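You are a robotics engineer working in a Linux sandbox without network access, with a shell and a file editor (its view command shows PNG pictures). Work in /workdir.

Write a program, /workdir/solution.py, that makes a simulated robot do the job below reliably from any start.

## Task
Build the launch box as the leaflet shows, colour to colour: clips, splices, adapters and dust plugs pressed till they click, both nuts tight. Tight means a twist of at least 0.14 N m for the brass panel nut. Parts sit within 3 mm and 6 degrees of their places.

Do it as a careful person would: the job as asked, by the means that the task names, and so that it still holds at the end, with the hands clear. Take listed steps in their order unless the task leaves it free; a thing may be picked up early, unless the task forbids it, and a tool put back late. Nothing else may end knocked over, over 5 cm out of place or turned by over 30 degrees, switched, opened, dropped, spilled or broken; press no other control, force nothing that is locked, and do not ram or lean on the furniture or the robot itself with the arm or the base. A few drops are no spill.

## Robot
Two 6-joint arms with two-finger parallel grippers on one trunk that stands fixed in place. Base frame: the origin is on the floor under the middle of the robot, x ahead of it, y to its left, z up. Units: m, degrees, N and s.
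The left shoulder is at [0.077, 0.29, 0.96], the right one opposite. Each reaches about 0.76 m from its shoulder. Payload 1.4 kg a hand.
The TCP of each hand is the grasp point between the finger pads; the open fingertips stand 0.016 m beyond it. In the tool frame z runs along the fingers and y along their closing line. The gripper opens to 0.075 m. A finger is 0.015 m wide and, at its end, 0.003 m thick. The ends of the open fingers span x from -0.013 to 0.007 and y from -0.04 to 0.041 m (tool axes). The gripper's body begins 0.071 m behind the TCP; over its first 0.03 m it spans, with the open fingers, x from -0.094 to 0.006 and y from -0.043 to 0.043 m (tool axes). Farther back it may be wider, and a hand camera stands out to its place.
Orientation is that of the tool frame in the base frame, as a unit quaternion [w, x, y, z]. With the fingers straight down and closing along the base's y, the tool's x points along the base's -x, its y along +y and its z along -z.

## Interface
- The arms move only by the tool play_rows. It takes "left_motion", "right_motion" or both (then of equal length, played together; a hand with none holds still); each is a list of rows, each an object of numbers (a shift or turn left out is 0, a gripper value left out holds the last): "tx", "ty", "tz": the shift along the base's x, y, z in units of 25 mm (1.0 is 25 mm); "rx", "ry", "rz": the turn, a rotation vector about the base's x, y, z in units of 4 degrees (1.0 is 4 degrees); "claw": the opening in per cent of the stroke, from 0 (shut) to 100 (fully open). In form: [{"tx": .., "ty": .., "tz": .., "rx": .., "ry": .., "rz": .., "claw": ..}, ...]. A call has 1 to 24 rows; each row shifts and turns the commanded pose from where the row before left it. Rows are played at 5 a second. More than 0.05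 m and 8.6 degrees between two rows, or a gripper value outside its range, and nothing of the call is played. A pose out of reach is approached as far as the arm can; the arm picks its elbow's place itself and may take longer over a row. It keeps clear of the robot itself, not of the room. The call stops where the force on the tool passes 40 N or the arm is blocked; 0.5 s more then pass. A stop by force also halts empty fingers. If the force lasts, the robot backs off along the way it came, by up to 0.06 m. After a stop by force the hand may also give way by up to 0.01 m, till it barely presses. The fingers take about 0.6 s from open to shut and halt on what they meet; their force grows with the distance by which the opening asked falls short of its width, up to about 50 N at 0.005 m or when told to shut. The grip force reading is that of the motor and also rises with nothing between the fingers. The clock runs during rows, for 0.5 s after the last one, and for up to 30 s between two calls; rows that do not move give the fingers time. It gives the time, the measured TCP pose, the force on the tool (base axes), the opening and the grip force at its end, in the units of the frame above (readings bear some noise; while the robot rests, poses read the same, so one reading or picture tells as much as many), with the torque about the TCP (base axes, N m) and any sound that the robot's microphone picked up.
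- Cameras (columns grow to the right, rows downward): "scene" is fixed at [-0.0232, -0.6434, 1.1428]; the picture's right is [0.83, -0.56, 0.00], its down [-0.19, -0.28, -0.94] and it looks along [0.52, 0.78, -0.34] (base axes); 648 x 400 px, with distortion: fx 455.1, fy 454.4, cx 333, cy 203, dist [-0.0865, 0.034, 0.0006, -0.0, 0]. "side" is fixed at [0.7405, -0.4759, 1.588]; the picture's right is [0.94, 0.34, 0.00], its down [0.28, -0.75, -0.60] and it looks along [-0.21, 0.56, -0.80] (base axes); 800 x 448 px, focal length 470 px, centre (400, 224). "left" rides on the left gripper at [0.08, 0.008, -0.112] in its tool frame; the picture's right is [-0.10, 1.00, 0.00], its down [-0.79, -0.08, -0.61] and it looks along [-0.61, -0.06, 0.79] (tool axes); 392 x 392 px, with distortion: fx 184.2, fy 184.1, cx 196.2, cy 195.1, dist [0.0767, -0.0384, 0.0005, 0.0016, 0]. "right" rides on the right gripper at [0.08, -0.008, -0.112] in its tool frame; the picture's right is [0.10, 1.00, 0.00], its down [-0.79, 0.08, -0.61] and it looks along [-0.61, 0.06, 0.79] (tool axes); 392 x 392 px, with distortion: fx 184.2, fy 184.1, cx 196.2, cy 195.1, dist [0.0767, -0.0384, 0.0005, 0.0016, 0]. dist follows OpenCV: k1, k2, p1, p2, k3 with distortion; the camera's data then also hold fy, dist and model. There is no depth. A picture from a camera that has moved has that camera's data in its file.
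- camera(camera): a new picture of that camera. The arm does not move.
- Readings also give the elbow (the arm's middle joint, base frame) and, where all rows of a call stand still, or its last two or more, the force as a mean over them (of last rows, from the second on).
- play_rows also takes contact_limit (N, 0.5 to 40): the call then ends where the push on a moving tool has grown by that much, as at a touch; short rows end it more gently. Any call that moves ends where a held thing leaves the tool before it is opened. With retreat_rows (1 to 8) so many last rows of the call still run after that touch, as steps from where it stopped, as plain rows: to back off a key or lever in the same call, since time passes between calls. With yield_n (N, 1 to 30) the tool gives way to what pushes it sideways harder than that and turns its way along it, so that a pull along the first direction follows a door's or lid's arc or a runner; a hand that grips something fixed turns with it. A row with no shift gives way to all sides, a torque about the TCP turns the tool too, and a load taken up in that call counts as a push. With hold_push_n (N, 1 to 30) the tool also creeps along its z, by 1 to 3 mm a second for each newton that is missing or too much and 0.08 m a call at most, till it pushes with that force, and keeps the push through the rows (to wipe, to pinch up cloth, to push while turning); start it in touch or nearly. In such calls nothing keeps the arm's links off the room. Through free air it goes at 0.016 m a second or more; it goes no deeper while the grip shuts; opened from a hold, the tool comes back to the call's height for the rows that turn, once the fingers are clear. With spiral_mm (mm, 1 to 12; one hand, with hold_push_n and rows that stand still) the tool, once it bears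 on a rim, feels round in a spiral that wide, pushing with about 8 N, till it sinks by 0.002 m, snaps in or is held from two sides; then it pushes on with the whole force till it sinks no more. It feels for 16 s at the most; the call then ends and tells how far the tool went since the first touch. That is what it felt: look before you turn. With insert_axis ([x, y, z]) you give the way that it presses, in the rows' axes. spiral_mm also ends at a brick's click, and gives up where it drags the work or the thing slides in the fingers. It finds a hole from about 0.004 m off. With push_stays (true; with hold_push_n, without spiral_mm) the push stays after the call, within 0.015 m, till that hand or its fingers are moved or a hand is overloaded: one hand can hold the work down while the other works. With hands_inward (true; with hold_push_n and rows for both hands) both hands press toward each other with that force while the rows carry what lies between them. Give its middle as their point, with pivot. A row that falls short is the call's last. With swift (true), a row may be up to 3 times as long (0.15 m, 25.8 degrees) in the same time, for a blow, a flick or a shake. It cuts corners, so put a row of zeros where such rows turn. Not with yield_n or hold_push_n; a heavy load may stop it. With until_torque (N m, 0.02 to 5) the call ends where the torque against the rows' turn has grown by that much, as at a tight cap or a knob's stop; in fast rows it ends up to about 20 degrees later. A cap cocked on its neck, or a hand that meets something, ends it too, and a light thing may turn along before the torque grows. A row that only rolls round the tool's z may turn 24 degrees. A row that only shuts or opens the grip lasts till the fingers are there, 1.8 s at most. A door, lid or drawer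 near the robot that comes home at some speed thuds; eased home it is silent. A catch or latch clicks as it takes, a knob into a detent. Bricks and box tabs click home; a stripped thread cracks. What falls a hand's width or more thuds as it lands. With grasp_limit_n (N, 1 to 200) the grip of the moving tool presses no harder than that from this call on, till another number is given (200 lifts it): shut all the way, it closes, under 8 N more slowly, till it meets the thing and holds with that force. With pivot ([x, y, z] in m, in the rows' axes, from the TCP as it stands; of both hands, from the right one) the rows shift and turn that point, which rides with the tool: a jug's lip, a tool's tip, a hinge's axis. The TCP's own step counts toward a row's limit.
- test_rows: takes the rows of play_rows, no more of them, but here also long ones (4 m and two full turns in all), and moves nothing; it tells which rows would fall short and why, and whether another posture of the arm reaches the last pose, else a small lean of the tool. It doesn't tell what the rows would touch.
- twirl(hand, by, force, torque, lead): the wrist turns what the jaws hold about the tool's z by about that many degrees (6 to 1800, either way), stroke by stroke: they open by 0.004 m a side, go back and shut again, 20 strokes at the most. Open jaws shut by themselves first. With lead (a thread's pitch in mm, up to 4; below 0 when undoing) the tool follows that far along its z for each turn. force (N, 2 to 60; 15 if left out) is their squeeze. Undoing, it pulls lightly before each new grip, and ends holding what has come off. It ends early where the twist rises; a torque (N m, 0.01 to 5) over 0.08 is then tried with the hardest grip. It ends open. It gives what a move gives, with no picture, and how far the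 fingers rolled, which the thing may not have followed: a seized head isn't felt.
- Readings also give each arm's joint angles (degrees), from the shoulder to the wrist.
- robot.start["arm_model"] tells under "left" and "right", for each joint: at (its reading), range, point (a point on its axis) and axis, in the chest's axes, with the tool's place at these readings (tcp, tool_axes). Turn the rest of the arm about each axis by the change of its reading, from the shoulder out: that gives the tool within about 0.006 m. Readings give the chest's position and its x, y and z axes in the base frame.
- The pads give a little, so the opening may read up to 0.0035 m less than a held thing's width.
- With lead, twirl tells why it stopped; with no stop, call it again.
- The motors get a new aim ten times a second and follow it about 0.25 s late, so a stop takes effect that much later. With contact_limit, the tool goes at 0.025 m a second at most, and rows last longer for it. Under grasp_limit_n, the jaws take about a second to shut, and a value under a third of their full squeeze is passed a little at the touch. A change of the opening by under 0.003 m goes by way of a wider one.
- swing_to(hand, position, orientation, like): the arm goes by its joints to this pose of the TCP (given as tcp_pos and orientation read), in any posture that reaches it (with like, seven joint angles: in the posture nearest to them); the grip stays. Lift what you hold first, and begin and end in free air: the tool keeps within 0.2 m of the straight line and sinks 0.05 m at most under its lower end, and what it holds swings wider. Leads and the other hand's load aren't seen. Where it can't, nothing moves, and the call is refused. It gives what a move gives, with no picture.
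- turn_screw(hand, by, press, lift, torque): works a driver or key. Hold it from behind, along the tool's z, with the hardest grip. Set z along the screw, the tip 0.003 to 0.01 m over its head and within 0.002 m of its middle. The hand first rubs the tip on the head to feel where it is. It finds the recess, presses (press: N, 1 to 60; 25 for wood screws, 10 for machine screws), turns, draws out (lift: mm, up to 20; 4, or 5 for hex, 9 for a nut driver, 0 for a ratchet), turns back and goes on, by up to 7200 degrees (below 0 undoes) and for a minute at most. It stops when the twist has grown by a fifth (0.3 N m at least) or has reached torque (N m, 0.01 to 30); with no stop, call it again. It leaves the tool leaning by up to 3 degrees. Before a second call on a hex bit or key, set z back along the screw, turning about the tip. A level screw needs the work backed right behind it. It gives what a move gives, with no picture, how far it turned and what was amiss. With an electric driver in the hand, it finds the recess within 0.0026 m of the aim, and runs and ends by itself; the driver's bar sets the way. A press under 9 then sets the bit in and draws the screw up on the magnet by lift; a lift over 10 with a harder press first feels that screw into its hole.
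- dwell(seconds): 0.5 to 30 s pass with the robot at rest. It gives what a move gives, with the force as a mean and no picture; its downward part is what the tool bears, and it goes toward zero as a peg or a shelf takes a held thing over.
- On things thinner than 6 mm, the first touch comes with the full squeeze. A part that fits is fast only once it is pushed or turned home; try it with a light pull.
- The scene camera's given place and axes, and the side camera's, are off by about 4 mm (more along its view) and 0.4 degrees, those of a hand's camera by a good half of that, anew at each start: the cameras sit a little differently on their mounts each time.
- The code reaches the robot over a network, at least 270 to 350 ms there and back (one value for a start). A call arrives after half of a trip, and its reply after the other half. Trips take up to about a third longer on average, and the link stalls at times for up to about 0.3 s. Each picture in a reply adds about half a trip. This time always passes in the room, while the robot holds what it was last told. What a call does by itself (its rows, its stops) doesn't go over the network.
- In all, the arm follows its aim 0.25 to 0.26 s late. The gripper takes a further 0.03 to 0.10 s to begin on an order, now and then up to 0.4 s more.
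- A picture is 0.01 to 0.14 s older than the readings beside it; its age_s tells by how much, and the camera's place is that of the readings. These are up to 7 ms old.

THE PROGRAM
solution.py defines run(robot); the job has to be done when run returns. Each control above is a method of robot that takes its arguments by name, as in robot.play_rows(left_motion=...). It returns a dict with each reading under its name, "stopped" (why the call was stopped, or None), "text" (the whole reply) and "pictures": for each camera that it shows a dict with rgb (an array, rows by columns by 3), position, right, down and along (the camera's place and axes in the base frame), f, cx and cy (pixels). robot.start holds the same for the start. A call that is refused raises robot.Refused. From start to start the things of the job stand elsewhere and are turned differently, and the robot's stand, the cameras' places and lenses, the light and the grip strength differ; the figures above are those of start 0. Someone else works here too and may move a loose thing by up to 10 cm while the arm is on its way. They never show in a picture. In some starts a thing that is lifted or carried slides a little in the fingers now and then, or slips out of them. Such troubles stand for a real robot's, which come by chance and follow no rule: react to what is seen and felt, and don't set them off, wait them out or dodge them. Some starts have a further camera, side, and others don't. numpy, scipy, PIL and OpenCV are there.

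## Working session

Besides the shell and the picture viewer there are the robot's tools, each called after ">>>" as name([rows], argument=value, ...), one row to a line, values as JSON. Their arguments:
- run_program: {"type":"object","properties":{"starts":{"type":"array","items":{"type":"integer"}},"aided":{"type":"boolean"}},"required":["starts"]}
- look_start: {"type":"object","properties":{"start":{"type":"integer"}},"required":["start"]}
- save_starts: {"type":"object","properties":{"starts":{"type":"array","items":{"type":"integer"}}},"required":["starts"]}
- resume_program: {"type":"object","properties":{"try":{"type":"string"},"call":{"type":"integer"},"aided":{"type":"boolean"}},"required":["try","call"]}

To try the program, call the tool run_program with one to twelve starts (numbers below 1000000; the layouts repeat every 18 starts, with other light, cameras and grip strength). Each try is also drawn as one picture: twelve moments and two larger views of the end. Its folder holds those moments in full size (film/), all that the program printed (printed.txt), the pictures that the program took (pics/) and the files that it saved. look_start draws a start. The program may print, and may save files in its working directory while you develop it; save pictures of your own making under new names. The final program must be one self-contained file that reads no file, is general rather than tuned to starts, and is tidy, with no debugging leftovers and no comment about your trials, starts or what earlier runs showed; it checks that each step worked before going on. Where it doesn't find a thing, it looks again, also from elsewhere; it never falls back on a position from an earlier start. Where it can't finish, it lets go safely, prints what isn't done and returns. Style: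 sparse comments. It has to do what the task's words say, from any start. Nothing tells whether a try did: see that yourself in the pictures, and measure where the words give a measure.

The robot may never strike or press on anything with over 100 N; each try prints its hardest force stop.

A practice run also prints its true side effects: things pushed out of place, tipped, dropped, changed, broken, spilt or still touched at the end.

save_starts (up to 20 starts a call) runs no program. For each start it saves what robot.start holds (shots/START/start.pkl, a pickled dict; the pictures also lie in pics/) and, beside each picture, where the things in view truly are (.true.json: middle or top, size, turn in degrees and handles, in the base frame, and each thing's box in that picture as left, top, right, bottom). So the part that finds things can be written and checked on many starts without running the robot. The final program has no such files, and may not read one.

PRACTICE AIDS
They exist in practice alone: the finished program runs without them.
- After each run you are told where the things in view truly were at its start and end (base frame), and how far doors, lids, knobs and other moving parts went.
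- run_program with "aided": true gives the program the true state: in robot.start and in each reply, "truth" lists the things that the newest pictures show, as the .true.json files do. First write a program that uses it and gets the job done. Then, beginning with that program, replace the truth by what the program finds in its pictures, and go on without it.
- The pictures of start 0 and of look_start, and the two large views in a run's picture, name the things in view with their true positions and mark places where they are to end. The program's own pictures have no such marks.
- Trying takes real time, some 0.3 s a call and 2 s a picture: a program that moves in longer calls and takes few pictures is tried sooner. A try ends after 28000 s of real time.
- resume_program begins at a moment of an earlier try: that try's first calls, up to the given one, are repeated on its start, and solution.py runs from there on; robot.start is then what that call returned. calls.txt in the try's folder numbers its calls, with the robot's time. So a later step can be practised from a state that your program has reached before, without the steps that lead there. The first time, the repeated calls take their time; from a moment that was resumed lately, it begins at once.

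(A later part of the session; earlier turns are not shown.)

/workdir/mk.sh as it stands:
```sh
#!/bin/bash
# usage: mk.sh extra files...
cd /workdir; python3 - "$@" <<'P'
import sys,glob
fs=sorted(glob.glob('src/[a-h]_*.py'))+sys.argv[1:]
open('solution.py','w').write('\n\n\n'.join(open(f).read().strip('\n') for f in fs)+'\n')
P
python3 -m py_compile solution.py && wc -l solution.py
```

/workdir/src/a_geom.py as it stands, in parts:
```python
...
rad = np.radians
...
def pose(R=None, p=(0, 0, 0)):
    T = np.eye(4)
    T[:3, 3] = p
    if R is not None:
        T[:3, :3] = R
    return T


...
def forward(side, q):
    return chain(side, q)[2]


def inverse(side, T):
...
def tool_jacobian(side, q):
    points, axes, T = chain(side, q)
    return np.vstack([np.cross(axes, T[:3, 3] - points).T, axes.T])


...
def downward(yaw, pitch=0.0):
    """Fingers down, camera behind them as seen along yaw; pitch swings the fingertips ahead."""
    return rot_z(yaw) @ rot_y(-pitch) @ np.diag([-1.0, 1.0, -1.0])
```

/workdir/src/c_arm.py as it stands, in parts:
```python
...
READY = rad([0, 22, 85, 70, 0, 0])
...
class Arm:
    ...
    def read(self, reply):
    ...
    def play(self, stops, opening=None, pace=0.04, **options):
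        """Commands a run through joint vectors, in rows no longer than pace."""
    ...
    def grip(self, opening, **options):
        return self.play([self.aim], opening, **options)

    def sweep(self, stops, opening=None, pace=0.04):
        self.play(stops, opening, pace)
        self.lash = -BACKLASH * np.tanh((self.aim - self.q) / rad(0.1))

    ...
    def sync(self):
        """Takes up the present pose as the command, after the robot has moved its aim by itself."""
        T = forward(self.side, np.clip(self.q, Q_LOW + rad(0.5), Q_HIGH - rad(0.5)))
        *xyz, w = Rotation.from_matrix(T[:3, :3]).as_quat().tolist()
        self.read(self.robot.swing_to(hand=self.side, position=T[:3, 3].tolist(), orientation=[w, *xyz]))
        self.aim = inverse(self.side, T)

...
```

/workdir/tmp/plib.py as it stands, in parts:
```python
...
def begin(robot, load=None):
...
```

View /workdir/tmp/a.png

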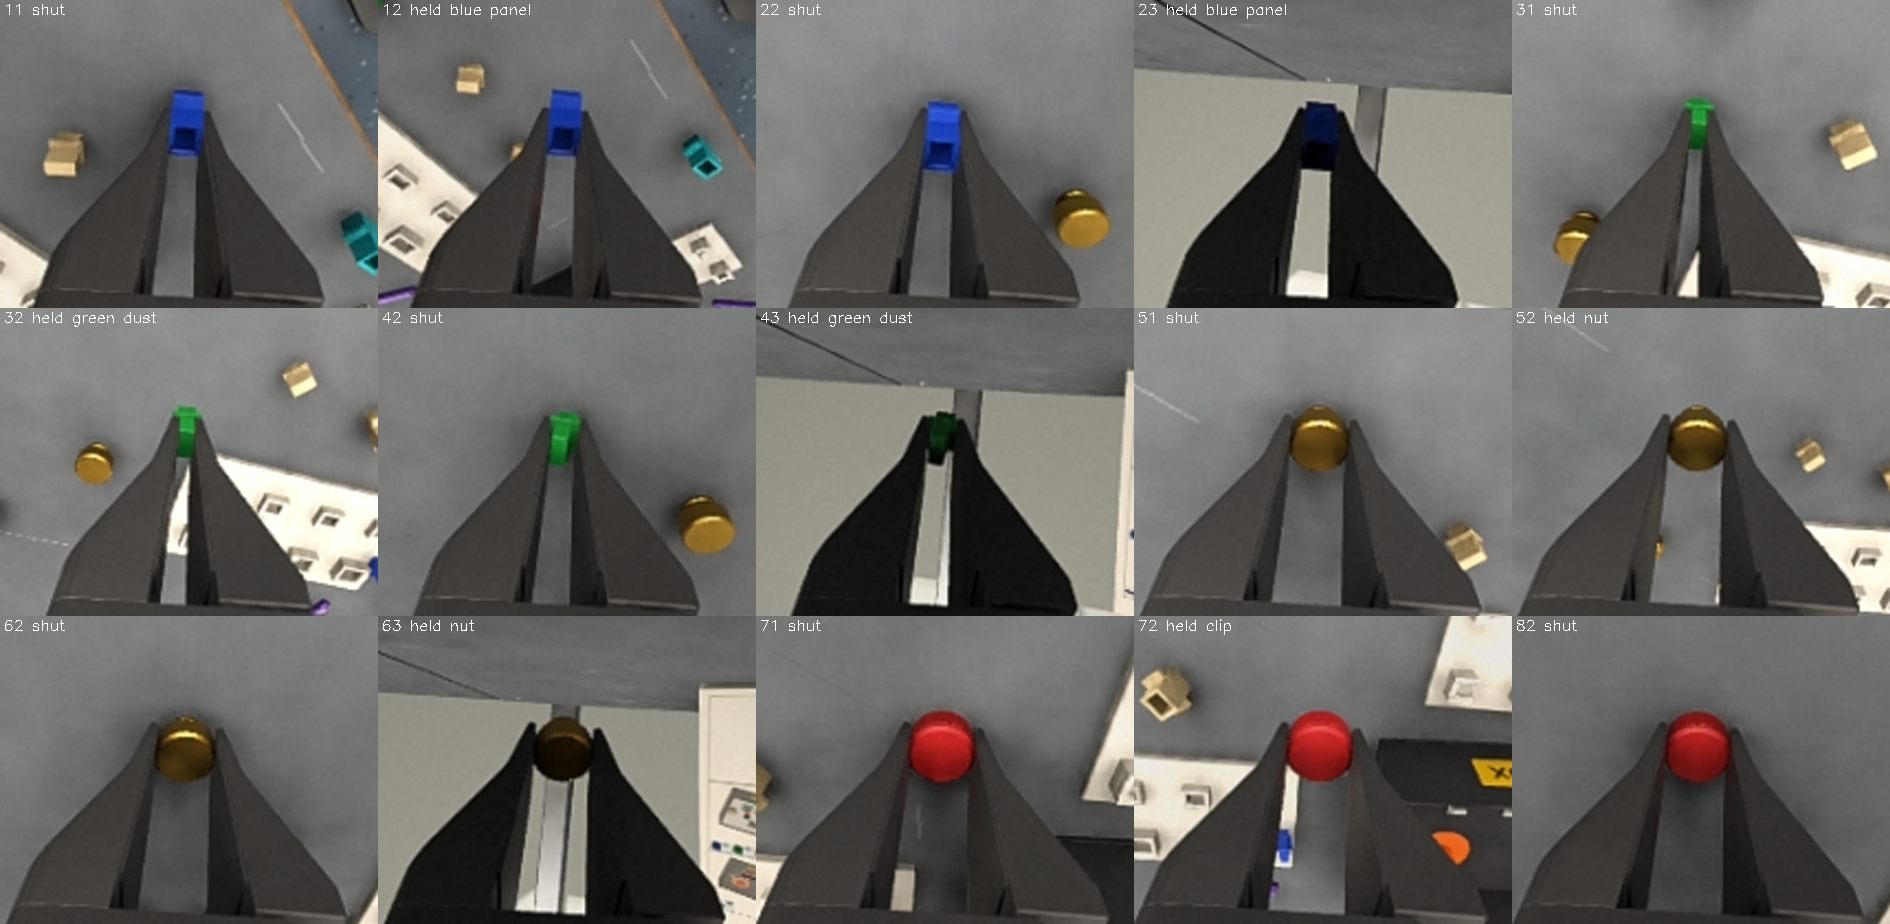

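```bash
cd /workdir; grep -B1 picked runs/015_start12/printed.txt | cut -c1-170; grep -B1 picked runs/010_start15/printed.txt | cut -c1-170; cat runs/008_start15/printed.txt | cut -c1-150 | head -60
```

```text
    23456(-2.0 0.7 -1.0|1.0) 2456(-0.1 -0.0 -0.8|0.6) 24(0.7 -0.1 0.0|0.6) 24(-0.9 -0.6 -1.0|0.8) 245(-0.5 0.5 -0.9|1.0)
picked blue panel [-0.14  0.51 -1.88  0.67  0.71 -0.26] width 0.0109 grip 21.5
--
    2345(0.3 0.8 -0.9|1.3) 245(-1.1 0.3 -1.6|1.0) 24(1.1 -0.9 0.2|0.8) 245(3.4 -1.0 1.3|1.2) 245(-1.4 0.4 -3.1|1.1)
picked blue panel [-1.75 -0.47 -3.56  0.76  0.59 -0.15] width 0.0109 grip 20.5
--
    2456(1.0 -0.2 -1.9|0.8) 24(0.3 0.0 -2.5|1.1) 34(-0.1 0.3 -1.4|0.9) 2456(-3.1 0.8 -3.4|1.3) 45(-1.1 -0.1 -1.7|0.8)
picked green dust [ 0.16 -0.11 -2.12  0.43  0.24 -0.21] width 0.0053 grip 22.4
--
    2345(1.2 0.5 0.6|1.2) 245(-0.3 -0.3 -0.3|0.8) 345(-1.3 1.2 -3.3|1.1) 45(-1.1 0.6 0.4|0.9) 245(2.7 -1.5 0.9|1.0)
picked green dust [-0.38 -0.87 -3.84  0.41 -0.18 -0.07] width 0.0098 grip 25.7
--
    2345(-0.7 -0.0 -1.7|0.5) 24(0.8 -0.4 -0.8|0.5) 24(1.0 -0.4 -0.1|0.5) 24(1.3 -0.5 -0.1|0.5) 2(-1.7 0.4 -2.0|1.1)
picked nut [-1.6   1.13 -2.23  0.99  0.84 -0.14] width 0.021 grip 16.3
--
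    245(-1.1 1.6 -1.0|1.3) 345(-1.1 0.3 -4.0|0.6) 24(0.0 -0.1 -1.3|0.6) 24(-0.0 -0.1 -1.0|0.6) 24(-0.1 -0.0 0.2|0.6)
picked nut [-1.79  0.13 -3.46  0.58  0.31 -0.15] width 0.021 grip 16.3
--
    234(0.6 0.0 -0.8|0.6) 24(1.5 0.2 -0.3|0.6) 24(0.2 -0.1 -2.0|0.7) 24(0.6 -0.0 -1.1|0.6) 24(0.5 -0.4 -0.4|0.6)
picked clip [ 0.7  -0.71 -3.55  0.09  0.65 -0.16] width 0.0231 grip 15.8
--
    2456(4.2 -1.0 2.5|1.3) 245(3.3 -1.3 2.7|0.7) 34(-0.5 0.2 -2.0|0.6) 24(-1.7 1.0 -1.7|0.6) 245(1.1 -0.4 -0.5|0.7)
picked clip [-1.05 -0.08 -3.37  0.24 -0.15  0.1 ] width 0.0227 grip 15.6
--
    2456(0.4 -0.2 -2.8|0.5) 345(1.6 0.7 -3.2|0.6) 25(-3.0 -1.7 -4.0|0.4) 456(0.7 -0.6 -2.2|0.6) 25(0.7 1.1 -0.9|0.8)
picked splice [ 0.73  1.27 -1.99  0.66 -0.39 -0.32] width 0.0056 grip 23.0
--
    245(-0.7 0.1 -1.4|1.3) 246(4.5 -1.5 2.0|1.6) 345(-1.3 0.5 -4.0|1.2) 456(-0.6 0.1 -2.6|1.2) 46(2.5 -1.3 -0.5|1.6)
picked splice [ 3.36 -1.62 -1.28  0.36 -1.73 -0.3 ] width 0.0053 grip 22.1
    23456(-1.8 -0.4 -2.5|1.2) 245(-1.7 -0.8 -1.8|1.0) 245(-1.0 -0.5 -1.3|1.1) 2456(-0.7 -0.6 -0.8|1.1) 24(-0.8 -0.7 -1.1|1.1)
picked yellow launch [ 1.11  0.14 -1.66  0.16  0.72 -0.17] width 0.0551 grip 17.3
--
    2456(-2.9 0.2 -0.6|1.9) 3456(-2.4 -0.3 -1.6|0.8) 245(0.2 0.7 0.8|1.1) 245(-1.6 -1.2 -2.0|0.5) 45(0.1 0.2 0.8|0.6)
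picked orange launch [ 0.9   1.04  0.32  0.91 -0.27 -0.04] width 0.0546 grip 20.1
--
    3456(-4.3 -0.6 -12.7|1.2) 34(-1.4 0.7 -1.6|0.7) 345(3.3 -0.0 5.2|0.7) 3456(-0.2 0.3 -0.9|0.5) 345(-0.7 -0.1 0.2|0.4)
picked clip [ 0.01 -0.41  1.34  0.17 -0.16  0.27] width 0.0226 grip 24.1
--
    23456(-0.8 -1.1 -1.0|0.1) 245(0.4 0.3 -0.1|0.4) 2456(-0.8 -0.5 -0.6|0.5) 24(-1.7 -0.6 -1.3|0.8) 24(1.7 0.6 -0.3|0.2)
picked clip [ 1.88  0.36 -1.41  0.11 -0.03 -0.25] width 0.0229 grip 37.9
--
    3456(-7.0 0.2 -18.2|2.3) 345(-1.4 -0.2 -5.4|1.2) 345(-3.9 0.6 -9.2|1.3) 3456(-2.0 0.4 -6.0|1.0) 4(-1.2 0.7 -4.2|0.8)
picked clip [ 2.42  0.29 -1.51 -0.72 -0.47  0.08] width 0.0231 grip 24.5
--
    2456(-1.4 -0.4 -1.1|1.1) 24(-2.1 -0.9 -1.6|1.6) 345(3.2 1.2 1.1|0.9) 24(-4.4 -1.5 -1.5|1.2) 4(-1.6 -1.0 -0.8|0.7)
picked clip [ 0.47 -0.16 -1.86 -0.52 -0.05 -0.08] width 0.0226 grip 37.3
--
    23456(-0.3 0.4 -0.3|1.0) 245(-3.5 -0.3 -1.8|1.5) 24(-1.9 -0.4 -1.5|1.4) 24(-1.2 -0.3 -1.2|1.3) 246(1.2 0.3 -0.2|0.9)
picked splice [ 1.73  0.09 -0.86  0.44  0.65  0.07] width 0.0055 grip 30.1
--
    23456(-2.8 0.5 -0.8|1.0) 2456(-1.9 -0.1 -0.8|0.8) 24(-1.9 0.1 -1.3|1.2) 24(-0.6 0.1 -1.1|1.0) 24(0.5 0.1 0.6|1.0)
picked splice [ 1.    0.05 -0.25  0.47  0.71 -0.09] width 0.0042 grip 30.5
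   slack 54.8 49.8
A start        pos [-0.57 -0.2  13.5   0.49  0.04 -0.02] F [-1.4 -1.   1.7] aim-q [0.21 0.58 0.06 0.49 0.27 0.4 ] t 46.0
push 3         pos [-0.99 -0.18  5.76  0.37  0.34 -0.04] F [ 1.2 -0.6  2.7] aim-q [ 0.04 -0.78 -0.    1.55  0.22  0.35] t 47.5
push 5         pos [-0.78 -0.1  -2.66  0.4   0.31 -0.02] F [-1.1 -0.8  7.5] aim-q [ 0.11 -2.1  -0.26  3.16  0.33  0.42] t 49.3
push 10        pos [-0.79 -0.07 -2.96  0.4   0.31 -0.06] F [-2.4 -1.5  9.8] aim-q [ 0.13 -2.15 -0.28  3.22  0.33  0.32] t 52.3
still          pos [-0.77 -0.08 -2.94  0.38  0.32 -0.12] F [-2.7 -0.7 10.1] aim-q [ 0.07 -2.16 -0.25  3.19  0.22  0.27] t 53.6
up 30          pos [-6.88 -1.32  9.21  0.12  1.58 -0.12] F [ 3.4  0.8 -3.3] aim-q [ 0.12 -0.21 -0.12 -0.18  0.21  0.33] t 54.9
down 15        pos [-1.02 -0.21  3.12  0.38  0.23 -0.07] F [-2.4 -0.8  3. ] aim-q [ 0.06 -1.09 -0.24  2.22  0.2   0.37] t 56.3
up 15          pos [-7.82 -1.48  7.58  0.05  1.87 -0.2 ] F [ 0.7 -0.9 -3.1] aim-q [ 0.09 -0.54 -0.12 -0.19  0.27  0.19] t 57.6
resync         pos [-7.43 -1.47  7.18  0.08  1.71 -0.11] F [0.2 0.  0.3] aim-q [ 0.03 -0.06 -0.09  0.26 -0.02  0.15] t 58.7
+--+++         pos [-2.63  4.99 17.65 -1.2   0.88 -0.  ] F [-1.2 -1.8 -2.7] aim-q [ 0.39 -0.95 -0.5   0.25  0.55  0.62] t 59.8
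-++---         pos [ 5.03 -3.2  12.43  2.2  -0.67 -0.03] F [-1.1  1.1  1.9] aim-q [-0.29  0.89  0.37 -0.29 -0.34 -0.37] t 60.9
   slack 54.8 49.8
B start        pos [-0.07 -0.27 15.42  0.37  0.03 -0.13] F [-2.1 -1.   2. ] aim-q [ 0.11  0.63  0.19 -0.54  0.2   0.16] t 68.8
push 3         pos [ 2.15  0.22 -1.78  0.38 -0.12 -0.15] F [2.3 0.3 2.9] aim-q [ 0.05 -2.25  0.01  2.64  0.18  0.1 ] t 70.3
push 5         pos [ 2.39  0.27 -3.67  0.32  0.19 -0.15] F [-4.1 -1.3 15.1] aim-q [ 0.1  -2.84  0.4   2.49  0.24  0.15] t 72.2
push 10        pos [ 2.39  0.27 -3.98  0.32  0.19 -0.15] F [-4.7 -1.4 16.7] aim-q [ 0.1  -2.88  0.39  2.54  0.24  0.15] t 75.1
still          pos [ 2.39  0.27 -3.98  0.32  0.19 -0.15] F [-4.7 -1.9 16.5] aim-q [ 0.1  -2.88  0.39  2.54  0.24  0.15] t 76.3
up 30          pos [ 1.58  0.28 -1.21  0.24  0.5  -0.15] F [ 3.9  0.1 -1.7] aim-q [ 0.01 -2.49  0.63  1.67  0.17  0.07] t 77.6
down 15        pos [ 2.52  0.44 -2.66  0.31  0.19 -0.1 ] F [ 1.5 -0.2  6.4] aim-q [ 0.12 -2.71  0.49  2.27  0.24  0.17] t 78.8
up 15          pos [ 1.49  0.18 -1.42  0.25  0.39 -0.1 ] F [ 3.6  0.3 -1.1] aim-q [ 0.07 -2.43  0.46  1.88  0.15  0.12] t 80.1
resync         pos [ 1.92  0.27 -1.42  0.26  0.32 -0.1 ] F [-1.2 -0.9  0.8] aim-q [ 0.04 -0.09  0.03  0.05  0.    0.04] t 81.3
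+--+++         pos [ 6.85  7.25  9.58 -0.95 -0.65 -0.01] F [-1.5 -0.6 -2.4] aim-q [ 0.35 -0.77 -0.54  0.13  0.62  0.49] t 82.5
-++---         pos [14.87 -1.81  3.59  2.36 -2.38 -0.04] F [1.4 1.6 2.3] aim-q [-0.27  1.    0.16 -0.07 -0.32 -0.49] t 83.7
   slack 54.8 49.8
C start        pos [ 0.13 -0.38 14.31  0.49  0.04 -0.05] F [-1.5 -1.6  2.6] aim-q [0.17 0.67 0.11 0.31 0.32 0.3 ] t 89.8
  ! 60 play_rows stopped in row 6 (left hand): the force on the tool changed by as much as was asked; the commanded pose now lies on the row's line, a
contact        pos [ 0.11 -0.39 -1.54  0.44  0.32 -0.04] F [ 0.1 -0.4  1. ] aim-q [ 0.19 -1.99 -0.17  2.89  0.38  0.33] t 91.9
still          pos [ 0.2  -0.37 -1.64  0.44  0.32 -0.04] F [-0.9 -0.8  0.7] aim-q [ 0.19 -2.02 -0.14  2.9   0.38  0.33] t 93.2
up 30          pos [-4.68 -1.34 21.79  0.27  1.19 -0.04] F [-0.8 -0.2 -2.6] aim-q [ 0.17  1.72  0.42 -2.2   0.4   0.31] t 94.5
down 15        pos [ 1.37 -0.14 16.7   0.52 -0.08 -0.04] F [-0.1  0.1  2.5] aim-q [ 0.3   0.91  0.44 -0.14  0.41  0.32] t 95.7
up 15          pos [-5.43 -1.48 21.32  0.2   1.51 -0.05] F [ 0.1 -0.1 -2.5] aim-q [ 0.23  1.51  0.55 -2.49  0.35  0.26] t 97.0
resync         pos [-4.74 -1.37 21.6   0.25  1.29  0.  ] F [ 1.8 -0.1  0.7] aim-q [ 0.11  0.1  -0.03  0.18  0.08  0.11] t 98.1
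+--+++         pos [ 0.01  4.75 32.25 -1.09  0.49  0.11] F [-1.2 -0.9 -3. ] aim-q [ 0.38 -0.96 -0.3   0.06  0.54  0.62] t 99.1
-++---         pos [ 8.35 -3.09 25.56  2.21 -1.32  0.08] F [-1.3  0.6  3.2] aim-q [-0.41  0.79  0.39  0.01 -0.48 -0.5 ] t 100.2
   slack 54.8 49.8
D start        pos [ 0.25 -0.43  2.52  0.25  0.41 -0.03] F [ 2.4  0.1 -2. ] aim-q [ 0.06 -0.91  0.11 -0.39  0.14  0.17] t 106.2
over 3         pos [ 1.89  0.06  2.26  0.32  0.01 -0.04] F [ 2.3 -1.1 -1.4] aim-q [ 0.04 -0.97  0.12  0.01  0.2   0.14] t 107.7
over 6         pos [ 4.52  0.58  1.79  0.44 -0.56 -0.04] F [ 1.2 -0.2  0.9] aim-q [ 0.08 -1.04  0.18  0.6   0.21  0.18] t 109.2
over 9         pos [ 6.46  0.97  0.65  0.56 -1.19 -0.04] F [ 1.6 -1.5  1.2] aim-q [ 0.1  -0.99 -0.04  1.48  0.21  0.19] t 110.8
over 12        pos [ 6.94  1.06 -0.64  0.6  -1.34 -0.03] F [ 0.4 -0.7  1.8] aim-q [ 0.07 -1.19 -0.13  1.88  0.19  0.16] t 112.3
over 15        pos [ 7.06  1.09 -1.85  0.6  -1.35 -0.03] F [-0.4 -0.7  4.3] aim-q [ 0.06 -1.4  -0.14  2.1   0.19  0.15] t 113.7
over 18        pos [ 7.07  1.09 -2.06  0.6  -1.35 -0.03] F [-1.1 -1.8  6.8] aim-q [ 0.06 -1.43 -0.15  2.14  0.19  0.15] t 115.2
back           pos [ 0.85 -0.19  0.27  0.27  0.28  0.01] F [ 2.9  0.3 -3.5] aim-q [ 0.14 -1.27  0.07  0.13  0.24  0.25] t 116.3
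up 30          pos [-0.96 -0.55 31.09  0.26  0.35  0.01] F [ 0.2 -0.4 -2.8] aim-q [ 0.11  3.55  1.04 -5.65  0.24  0.22] t 117.5
down 15        pos [ 7.12  1.09 27.31  0.63 -1.5  -0.03] F [ 0.3 -1.1  2.1] aim-q [ 0.06  3.06  0.99 -3.27  0.15  0.15] t 118.8
up 15          pos [-1.53 -0.64 30.21  0.23  0.47 -0.03] F [ 1.1  0.  -3.4] aim-q [ 0.08  3.42  0.96 -5.58  0.14  0.19] t 120.1
resync         pos [-1.44 -0.6  30.    0.26  0.42  0.01] F [ 1.8  0.4 -0.2] aim-q [ 0.07 -0.04 -0.05  0.11  0.12  0.07] t 121.2
+--+++         pos [ 2.9   6.17 41.06 -1.2  -0.93  0.11] F [ 0.6 -0.8 -2.5] aim-q [ 0.21 -0.62 -0.86  0.59  0.32  0.36] t 122.3
-++---         pos [11.78 -1.8  35.59  2.11 -2.43  0.19] F [-0.4  1.6  3.1] aim-q [-0.51  1.    0.31 -0.13 -0.57 -0.61] t 123.4
   slack 54.8 49.8
E start        pos [-0.86  0.03  2.54  0.14  0.54 -0.13] F [-3.5 -1.1  1. ] aim-q [ 0.06  0.46 -0.08  0.14  0.08  0.22] t 134.0
  ! 93 play_rows None ['the left tool went since the first touch: [0.0001, 0.0002, 0.0]']
spiral         pos [-1.84  0.36 -2.88 -0.11  1.03 -0.94] F [-1.5 -2.5 11.9] aim-q [-0.12 -0.64  0.09  0.49 -0.06 -0.64] t 152.1
still          pos [-1.82  0.37 -2.98 -0.13  1.13 -0.94] F [-2.5 -0.7 11.2] aim-q [-0.1  -0.74  0.21  0.35 -0.04 -0.61] t 153.4
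up 30          pos [-6.66 -0.64  5.35 -0.34  2.22 -0.76] F [ 0.1 -0.3 -3.3] aim-q [-0.13  0.53  0.37 -2.23  0.06 -0.41] t 154.7
down 15        pos [-0.19  0.74 -0.27 -0.11  0.72 -0.71] F [-1.9 -0.6  2. ] aim-q [-0.19 -0.27  0.31  0.23 -0.12 -0.48] t 156.0
up 15          pos [-5.95 -0.38  5.34 -0.34  1.92 -0.71] F [ 1.2 -1.3 -1.9] aim-q [-0.18  0.65  0.24 -1.88 -0.   -0.46] t 157.2
resync         pos [-5.51 -0.29  5.33 -0.32  1.84 -0.71] F [-0.3 -0.1  0.1] aim-q [ 0.1  -0.09  0.04  0.05  0.   -0.01] t 158.4
+--+++         pos [-0.93  6.89 16.03 -1.68  0.94 -0.56] F [-0.5 -0.7 -3.1] aim-q [ 0.28 -0.89 -0.44  0.08  0.43  0.4 ] t 159.5
```

```bash
cd /workdir; python3 - <<'P'
import pickle,numpy as np
np.set_printoptions(precision=2,suppress=True,linewidth=200)
L=pickle.load(open('runs/015_start12/log.pkl','rb'))
for a,b in zip(L,L[1:]):
    if a['tag']=='open': print('aim-q',np.degrees(a['aim']-a['q']),'dq',np.degrees(b['q']-a['q']),'dz',(b['tool']-a['tool'])[:3,3]*1e3)
P
sed -n 55,72p runs/015_start12/calls.txt | cut -c1-260
```

```text
aim-q [ 0.14  0.68 -0.16 -0.15 -0.17  0.1 ] dq [ 0.02  0.2  -0.03 -0.17 -0.   -0.  ] dz [ 0.23  0.05 -1.1 ]
aim-q [ 0.2   0.83 -0.72  0.57  0.31  0.18] dq [ 0.02  0.07 -0.03 -0.02  0.25  0.05] dz [-0.28 -0.64 -0.41]
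aim-q [ 0.06  0.48 -0.18 -0.31  0.23  0.34] dq [ 0.06  0.02 -0.01 -0.31  0.09  0.2 ] dz [ 1.25  0.04 -0.32]
aim-q [0.13 0.84 0.1  0.16 0.39 0.21] dq [-0.01  0.53  0.21 -0.04  0.2   0.01] dz [-2.75  0.69 -4.67]
aim-q [ 0.11  0.45 -0.2   0.19 -0.32  0.1 ] dq [-0.04  0.04 -0.03  0.01 -0.22  0.05] dz [ 0.06  0.16 -0.18]
aim-q [ 0.12  0.59  0.32 -0.03  0.56  0.05] dq [ 0.07  0.47  0.11 -0.1   0.18  0.02] dz [-1.69  0.45 -3.81]
aim-q [ 0.08  0.59 -0.23  0.07  0.32  0.11] dq [-0.01  0.56 -0.19 -0.23  0.16  0.09] dz [ 0.37 -0.3  -3.2 ]
aim-q [ 0.02  0.41  0.17  0.15  0.54 -0.25] dq [-0.01  0.15  0.33 -0.15  0.23 -0.06] dz [-2.29 -0.4  -2.74]
aim-q [-0.02  0.53 -0.43  0.53 -0.14  0.07] dq [-0.    0.13  0.02 -0.11 -0.05  0.03] dz [ 0.76 -1.18 -1.1 ]
aim-q [ 0.3   0.38 -0.57  0.56  0.43  0.59] dq [ 0.01  0.03  0.17 -0.38  0.1   0.41] dz [ 0.5  -0.05 -1.02]
55 79.3 s play_rows
56 79.7 s camera
57 81.7 s play_rows
58 83.4 s play_rows
59 83.8 s camera
60 86.0 s play_rows
61 87.6 s play_rows
62 88.0 s camera
63 92.4 s play_rows
64 92.7 s camera
65 94.7 s play_rows
66 96.0 s play_rows
67 97.0 s play_rows
68 98.0 s play_rows
69 99.1 s play_rows
70 99.4 s camera
71 102.4 s play_rows
72 103.6 s play_rows
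```

```bash
cd /workdir; cat tmp/p6.py; head -c 3500 runs/012_start9/printed.txt; cat tmp/t16.py | head -60
```

```text
def run(robot):
    c = begin(robot); L, R = c.L, c.R; out = []; rng = np.random.default_rng(0)
    def rec(tag): out.append((tag, L.aim, L.q, L.reply['left_joint angles'], L.force))
    L.sync(); R.sync(); R.sweep([READY + rad([-40, 0, 0, 0, 0, 0])])
    for G in (pose(downward(0), [.42, .3, .84]), pose(downward(.3, rad(25)), [.6, .45, .85])):
        q0 = inverse('left', G); L.sweep([q0], 0); rec('sweep')
        for j in (1, 2, 3):
            for k in list(range(1, 8)) + list(range(6, -8, -1)) + list(range(-6, 1)):
                L.play([q0 + np.eye(6)[j] * rad(.3 * k)]); rec('ramp%d' % j)
        for k in range(10):
            s = rng.choice([-1, 1], 6); q1 = q0 + rad(rng.uniform(-1.5, 1.5, 6)); n = (1, 4)[k % 2]
            L.play([q1 - s * rad(3)]); rec('fast'); L.play([q1 - s * rad(3) * (1 - (i + 1) / n) for i in range(n)]); rec('to%d' % n); L.play([L.aim] * 3); rec('still')
    pickle.dump(out, open('id.pkl', 'wb'))
import pickle,sys,numpy as np
exec(''.join(open(f'/workdir/src/{n}.py').read() for n in('a_geom','b_vision','c_arm')))
np.set_printoptions(precision=2,suppress=True,linewidth=200)
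out=pickle.load(open('cal.pkl','rb'))
def P(r,h):
    q=r[h+'_orientation']; return pose(Rotation.from_quat([*q[1:],q[0]]).as_matrix(),r[h+'_tcp_pos'])
data=[]
for s in out:
    for h in SIGN:
        O=[o for o in out[s] if o['h']==h and o['sc']>.7]
        C=[inv(P(o['r'],h))@o['T'] for o in O]; C=pose(Rotation.from_matrix([c[:3,:3] for c in C]).mean().as_matrix(),np.mean([c[:3,3] for c in C],0))
        rows=[]
        for o in O:
            Tr=o['T']@inv(C); q=inverse(h,Tr); Tt=o['W']@inv(o['M'])@inv(C); g=gravity(h,q); d=inverse(h,pose(o['cmd'][1],o['cmd'][0]))-q
            rows.append(dict(q=q,g=g,d=d,Tt=Tt,W=o['W'],C=C))
        data.append((s,h,rows))
def feats(h,o,q,use):
    J=tool_jacobian(h,q); p,ax,T=chain(h,q); R=T[:3,:3]; F=[]; S=[]
    def add(cols,sig):
        F.append(cols); S.extend(np.broadcast_to(sig,cols.shape[1]))
    def rigid(c,Rr): return np.c_[np.r_[Rr,np.zeros((3,3))],np.r_[np.cross(Rr.T,T[:3,3]-c).T,Rr]]
    add(J,rad(2.5)); add(rigid((T@o['C'])[:3,3],R),[.003]*3+[rad(.3)]*3)
    add(rigid(o['W'][:3,3],np.eye(3))[:,[0,1,5]],[.0004,.0004,.005] if 'free' not in use else [.03,.03,.1])
    add(J*np.tanh(o['d']/rad(.1)),rad(.2))
    if 'g' in use: add(J*o['g'],rad(.4))
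    if 'p' in use: add(J*np.tanh(o['g']/.05),rad(.15))
    if 'lin' in use: add(J*(o['q']-READY),.02)
    if 'sq' in use: add(J*(o['q']-READY)**2,.02)
    if 's2' in use: add(np.c_[J*np.sin(2*o['q']),J*np.cos(2*o['q'])],rad(.3))
    if 's4' in use: add(np.c_[J*np.sin(4*o['q']),J*np.cos(4*o['q'])],rad(.2))
    if 'len' in use: add(np.r_[np.array([unit(p[2]-p[1]),unit(p[3]-p[2]),unit(p[4]-p[3]),R[:,0],R[:,2]]).T,np.zeros((3,5))],.003)
    if 'base' in use: add(rigid(p[0],np.eye(3))[:,[2,3,4]],[.003,.01,.01])
    if 'b6' in use: add(rigid(p[0],np.eye(3)),[.015,.015,.015,.02,.02,1e-6])
    if 'dl' in use: add(J*o['d'],.3)
    if 'f' in use:
        v=o['W'][:3,3]-(T@o['C'])[:3,3]; add(np.r_[v,0,0,0][:,None],.01)
    return np.hstack(F),np.array(S)
w=1/np.repeat([.0006,rad(.14)],3)
base={}
for s,h,rows in data:
    off=np.zeros(6)
    for _ in range(3):
        A=np.vstack([tool_jacobian(h,o['q']+off)*w[:,None] for o in rows]); b=np.concatenate([gap(forward(h,o['q']+off),o['Tt'])*w for o in rows]); off+=np.linalg.lstsq(A,b,rcond=None)[0]
    base[s,h]=off
for use in('b6','g b6','g p b6','g p b6 lin','g p b6 len','g p b6 f','g p b6 s2','g p b6 s4','g p b6 dl'):
    ev=0; res=[]; X=[]
    for s,h,rows in data:
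        off=base[s,h]; FS=[feats(h,o,o['q']+off,use.split()) for o in rows]; S=FS[0][1]
        A=np.vstack([f*w[:,None] for f,_ in FS])*S; b=np.concatenate([gap(forward(h,o['q']+off),o['Tt'])*w for o in rows])
        H=A.T@A+np.eye(len(S)); x=np.linalg.solve(H,A.T@b); r=b-A@x; ev+=r@r+x@x+np.linalg.slogdet(H)[1]; res.append(r.reshape(-1,6)/w); X.append(x*S)
    res=np.vstack(res); print('%-16s'%use,round(ev),np.sqrt((res**2).mean(0))*np.repeat([1e3,57.3],3))
    if use=='g p b6':
        for (s,h,_),x in zip(data,X): print(s,h[0],'off',np.degrees(x[:6]+base[s,h]),'g',np.degrees(x[22:26]),'p',np.degrees(x[30:33]),'b',x[33:38]*1e3)
```

```bash
cd /workdir; cat > tmp/p6.py <<'P'
def run(robot):
    c = begin(robot); L, R = c.L, c.R; out = []; rng = np.random.default_rng(0)
    def rec(tag):
        tau = tool_jacobian('left', L.q).T @ np.r_[L.force, L.reply['left_torque']]
        out.append((tag, L.aim, L.q, tau, L.reply['time']))
    def swing(q):
        T = forward('left', q); *xyz, w = Rotation.from_matrix(T[:3, :3]).as_quat().tolist()
        L.read(c.robot.swing_to(hand='left', position=T[:3, 3].tolist(), orientation=[w, *xyz])); L.aim = q
    L.sync(); R.sync(); R.sweep([READY + rad([-40, 0, 0, 0, 0, 0])])
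    q0 = inverse('left', pose(downward(0.3), [.44, .3, .82])); L.sweep([q0], 0.03); rec('sweep')
    for k in range(4):
        s = rng.choice([-1, 1], 6); q1 = q0 + rad(rng.uniform(-1.5, 1.5, 6))
        L.play([q1 - s * rad(3)]); rec('fast'); (L.play([q1]) if k % 2 else swing(q1)); rec('play' if k % 2 else 'swing')
        for n in (1, 1, 8): L.play([L.aim] * n); rec('still%d' % n)
        L.read(c.robot.dwell(seconds=3)); rec('dwell'); L.grip(0); rec('shut'); L.grip(.03); rec('open'); L.grip(0, grasp_limit_n=20); rec('soft'); L.grip(.03, grasp_limit_n=200); rec('open')
    for mode in ('swing', 'play'):
        for d in ([0, 1, 0, -1, 0, 0], [0, .5, -1, .5, 0, 0], [1, 0, 0, 0, 0, 1]):
            d = rad(d); swing(q0 - 4 * d); swing(q0 - 1 * d); rec('start')
            for k in range(1, 11):
                q = q0 + d * (.15 * k - 1); (swing(q) if mode == 'swing' else L.play([q])); rec(mode)
    pickle.dump(out, open('id.pkl', 'wb'))
P
./mk.sh tmp/plib.py tmp/p6.py
```

```text
948 solution.py
```

>>> run_program(starts=[9], aided=true)

```text
start 9: the program ran to its end; ended at 154 s after 116 calls; force stops 0; side effects: none; picture: runs/016_start9/film.png
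truly, at the start (base frame, m): launch case middle [0.552, 0.169, 0.769], turned -91.0 degrees; yellow launch spool middle [0.514, 0.467, 0.753], turned -14.0 degrees; orange launch spool middle [0.414, 0.471, 0.753], turned -16.0 degrees; port panel middle [0.742, 0.482, 0.754], turned -91.0 degrees; hub clip middle [0.639, 0.336, 0.746], turned 86.0 degrees; hub clip middle [0.701, 0.243, 0.746], turned 23.0 degrees; mechanical splice middle [0.697, 0.271, 0.743], turned -36.0 degrees; mechanical splice middle [0.451, 0.23, 0.743], turned -103.0 degrees; brass panel nut middle [0.415, -0.066, 0.749], turned -17.0 degrees; brass panel nut middle [0.468, 0.005, 0.749], turned -102.0 degrees; blue panel adapter middle [0.398, -0.017, 0.753], turned 25.0 degrees; blue dust plug middle [0.658, 0.128, 0.75], turned -91.0 degrees; green panel adapter middle [0.397, -0.18, 0.753], turned -52.0 degrees; green dust plug middle [0.731, -0.085, 0.75], turned -109.0 degrees; beige panel adapter middle [0.671, -0.117, 0.753], turned -170.0 degrees; beige dust plug middle [0.727, 0.005, 0.75], turned 53.0 degrees
truly, at the end (base frame, m): launch case middle [0.552, 0.169, 0.769], turned -91.0 degrees; yellow launch spool middle [0.514, 0.467, 0.753], turned -14.0 degrees; orange launch spool middle [0.414, 0.471, 0.753], turned -16.0 degrees; port panel middle [0.742, 0.482, 0.754], turned -91.0 degrees; hub clip middle [0.639, 0.336, 0.746], turned 86.0 degrees; hub clip middle [0.701, 0.243, 0.746], turned 23.0 degrees; mechanical splice middle [0.697, 0.271, 0.743], turned -36.0 degrees; mechanical splice middle [0.451, 0.23, 0.743], turned -103.0 degrees; brass panel nut middle [0.415, -0.066, 0.749], turned -17.0 degrees; brass panel nut middle [0.468, 0.005, 0.749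], turned -102.0 degrees; blue panel adapter middle [0.398, -0.017, 0.753], turned 25.0 degrees; blue dust plug middle [0.658, 0.128, 0.75], turned -91.0 degrees; green panel adapter middle [0.397, -0.18, 0.753], turned -52.0 degrees; green dust plug middle [0.731, -0.085, 0.75], turned -109.0 degrees; beige panel adapter middle [0.671, -0.117, 0.753], turned -170.0 degrees; beige dust plug middle [0.727, 0.005, 0.75], turned 53.0 degrees
```

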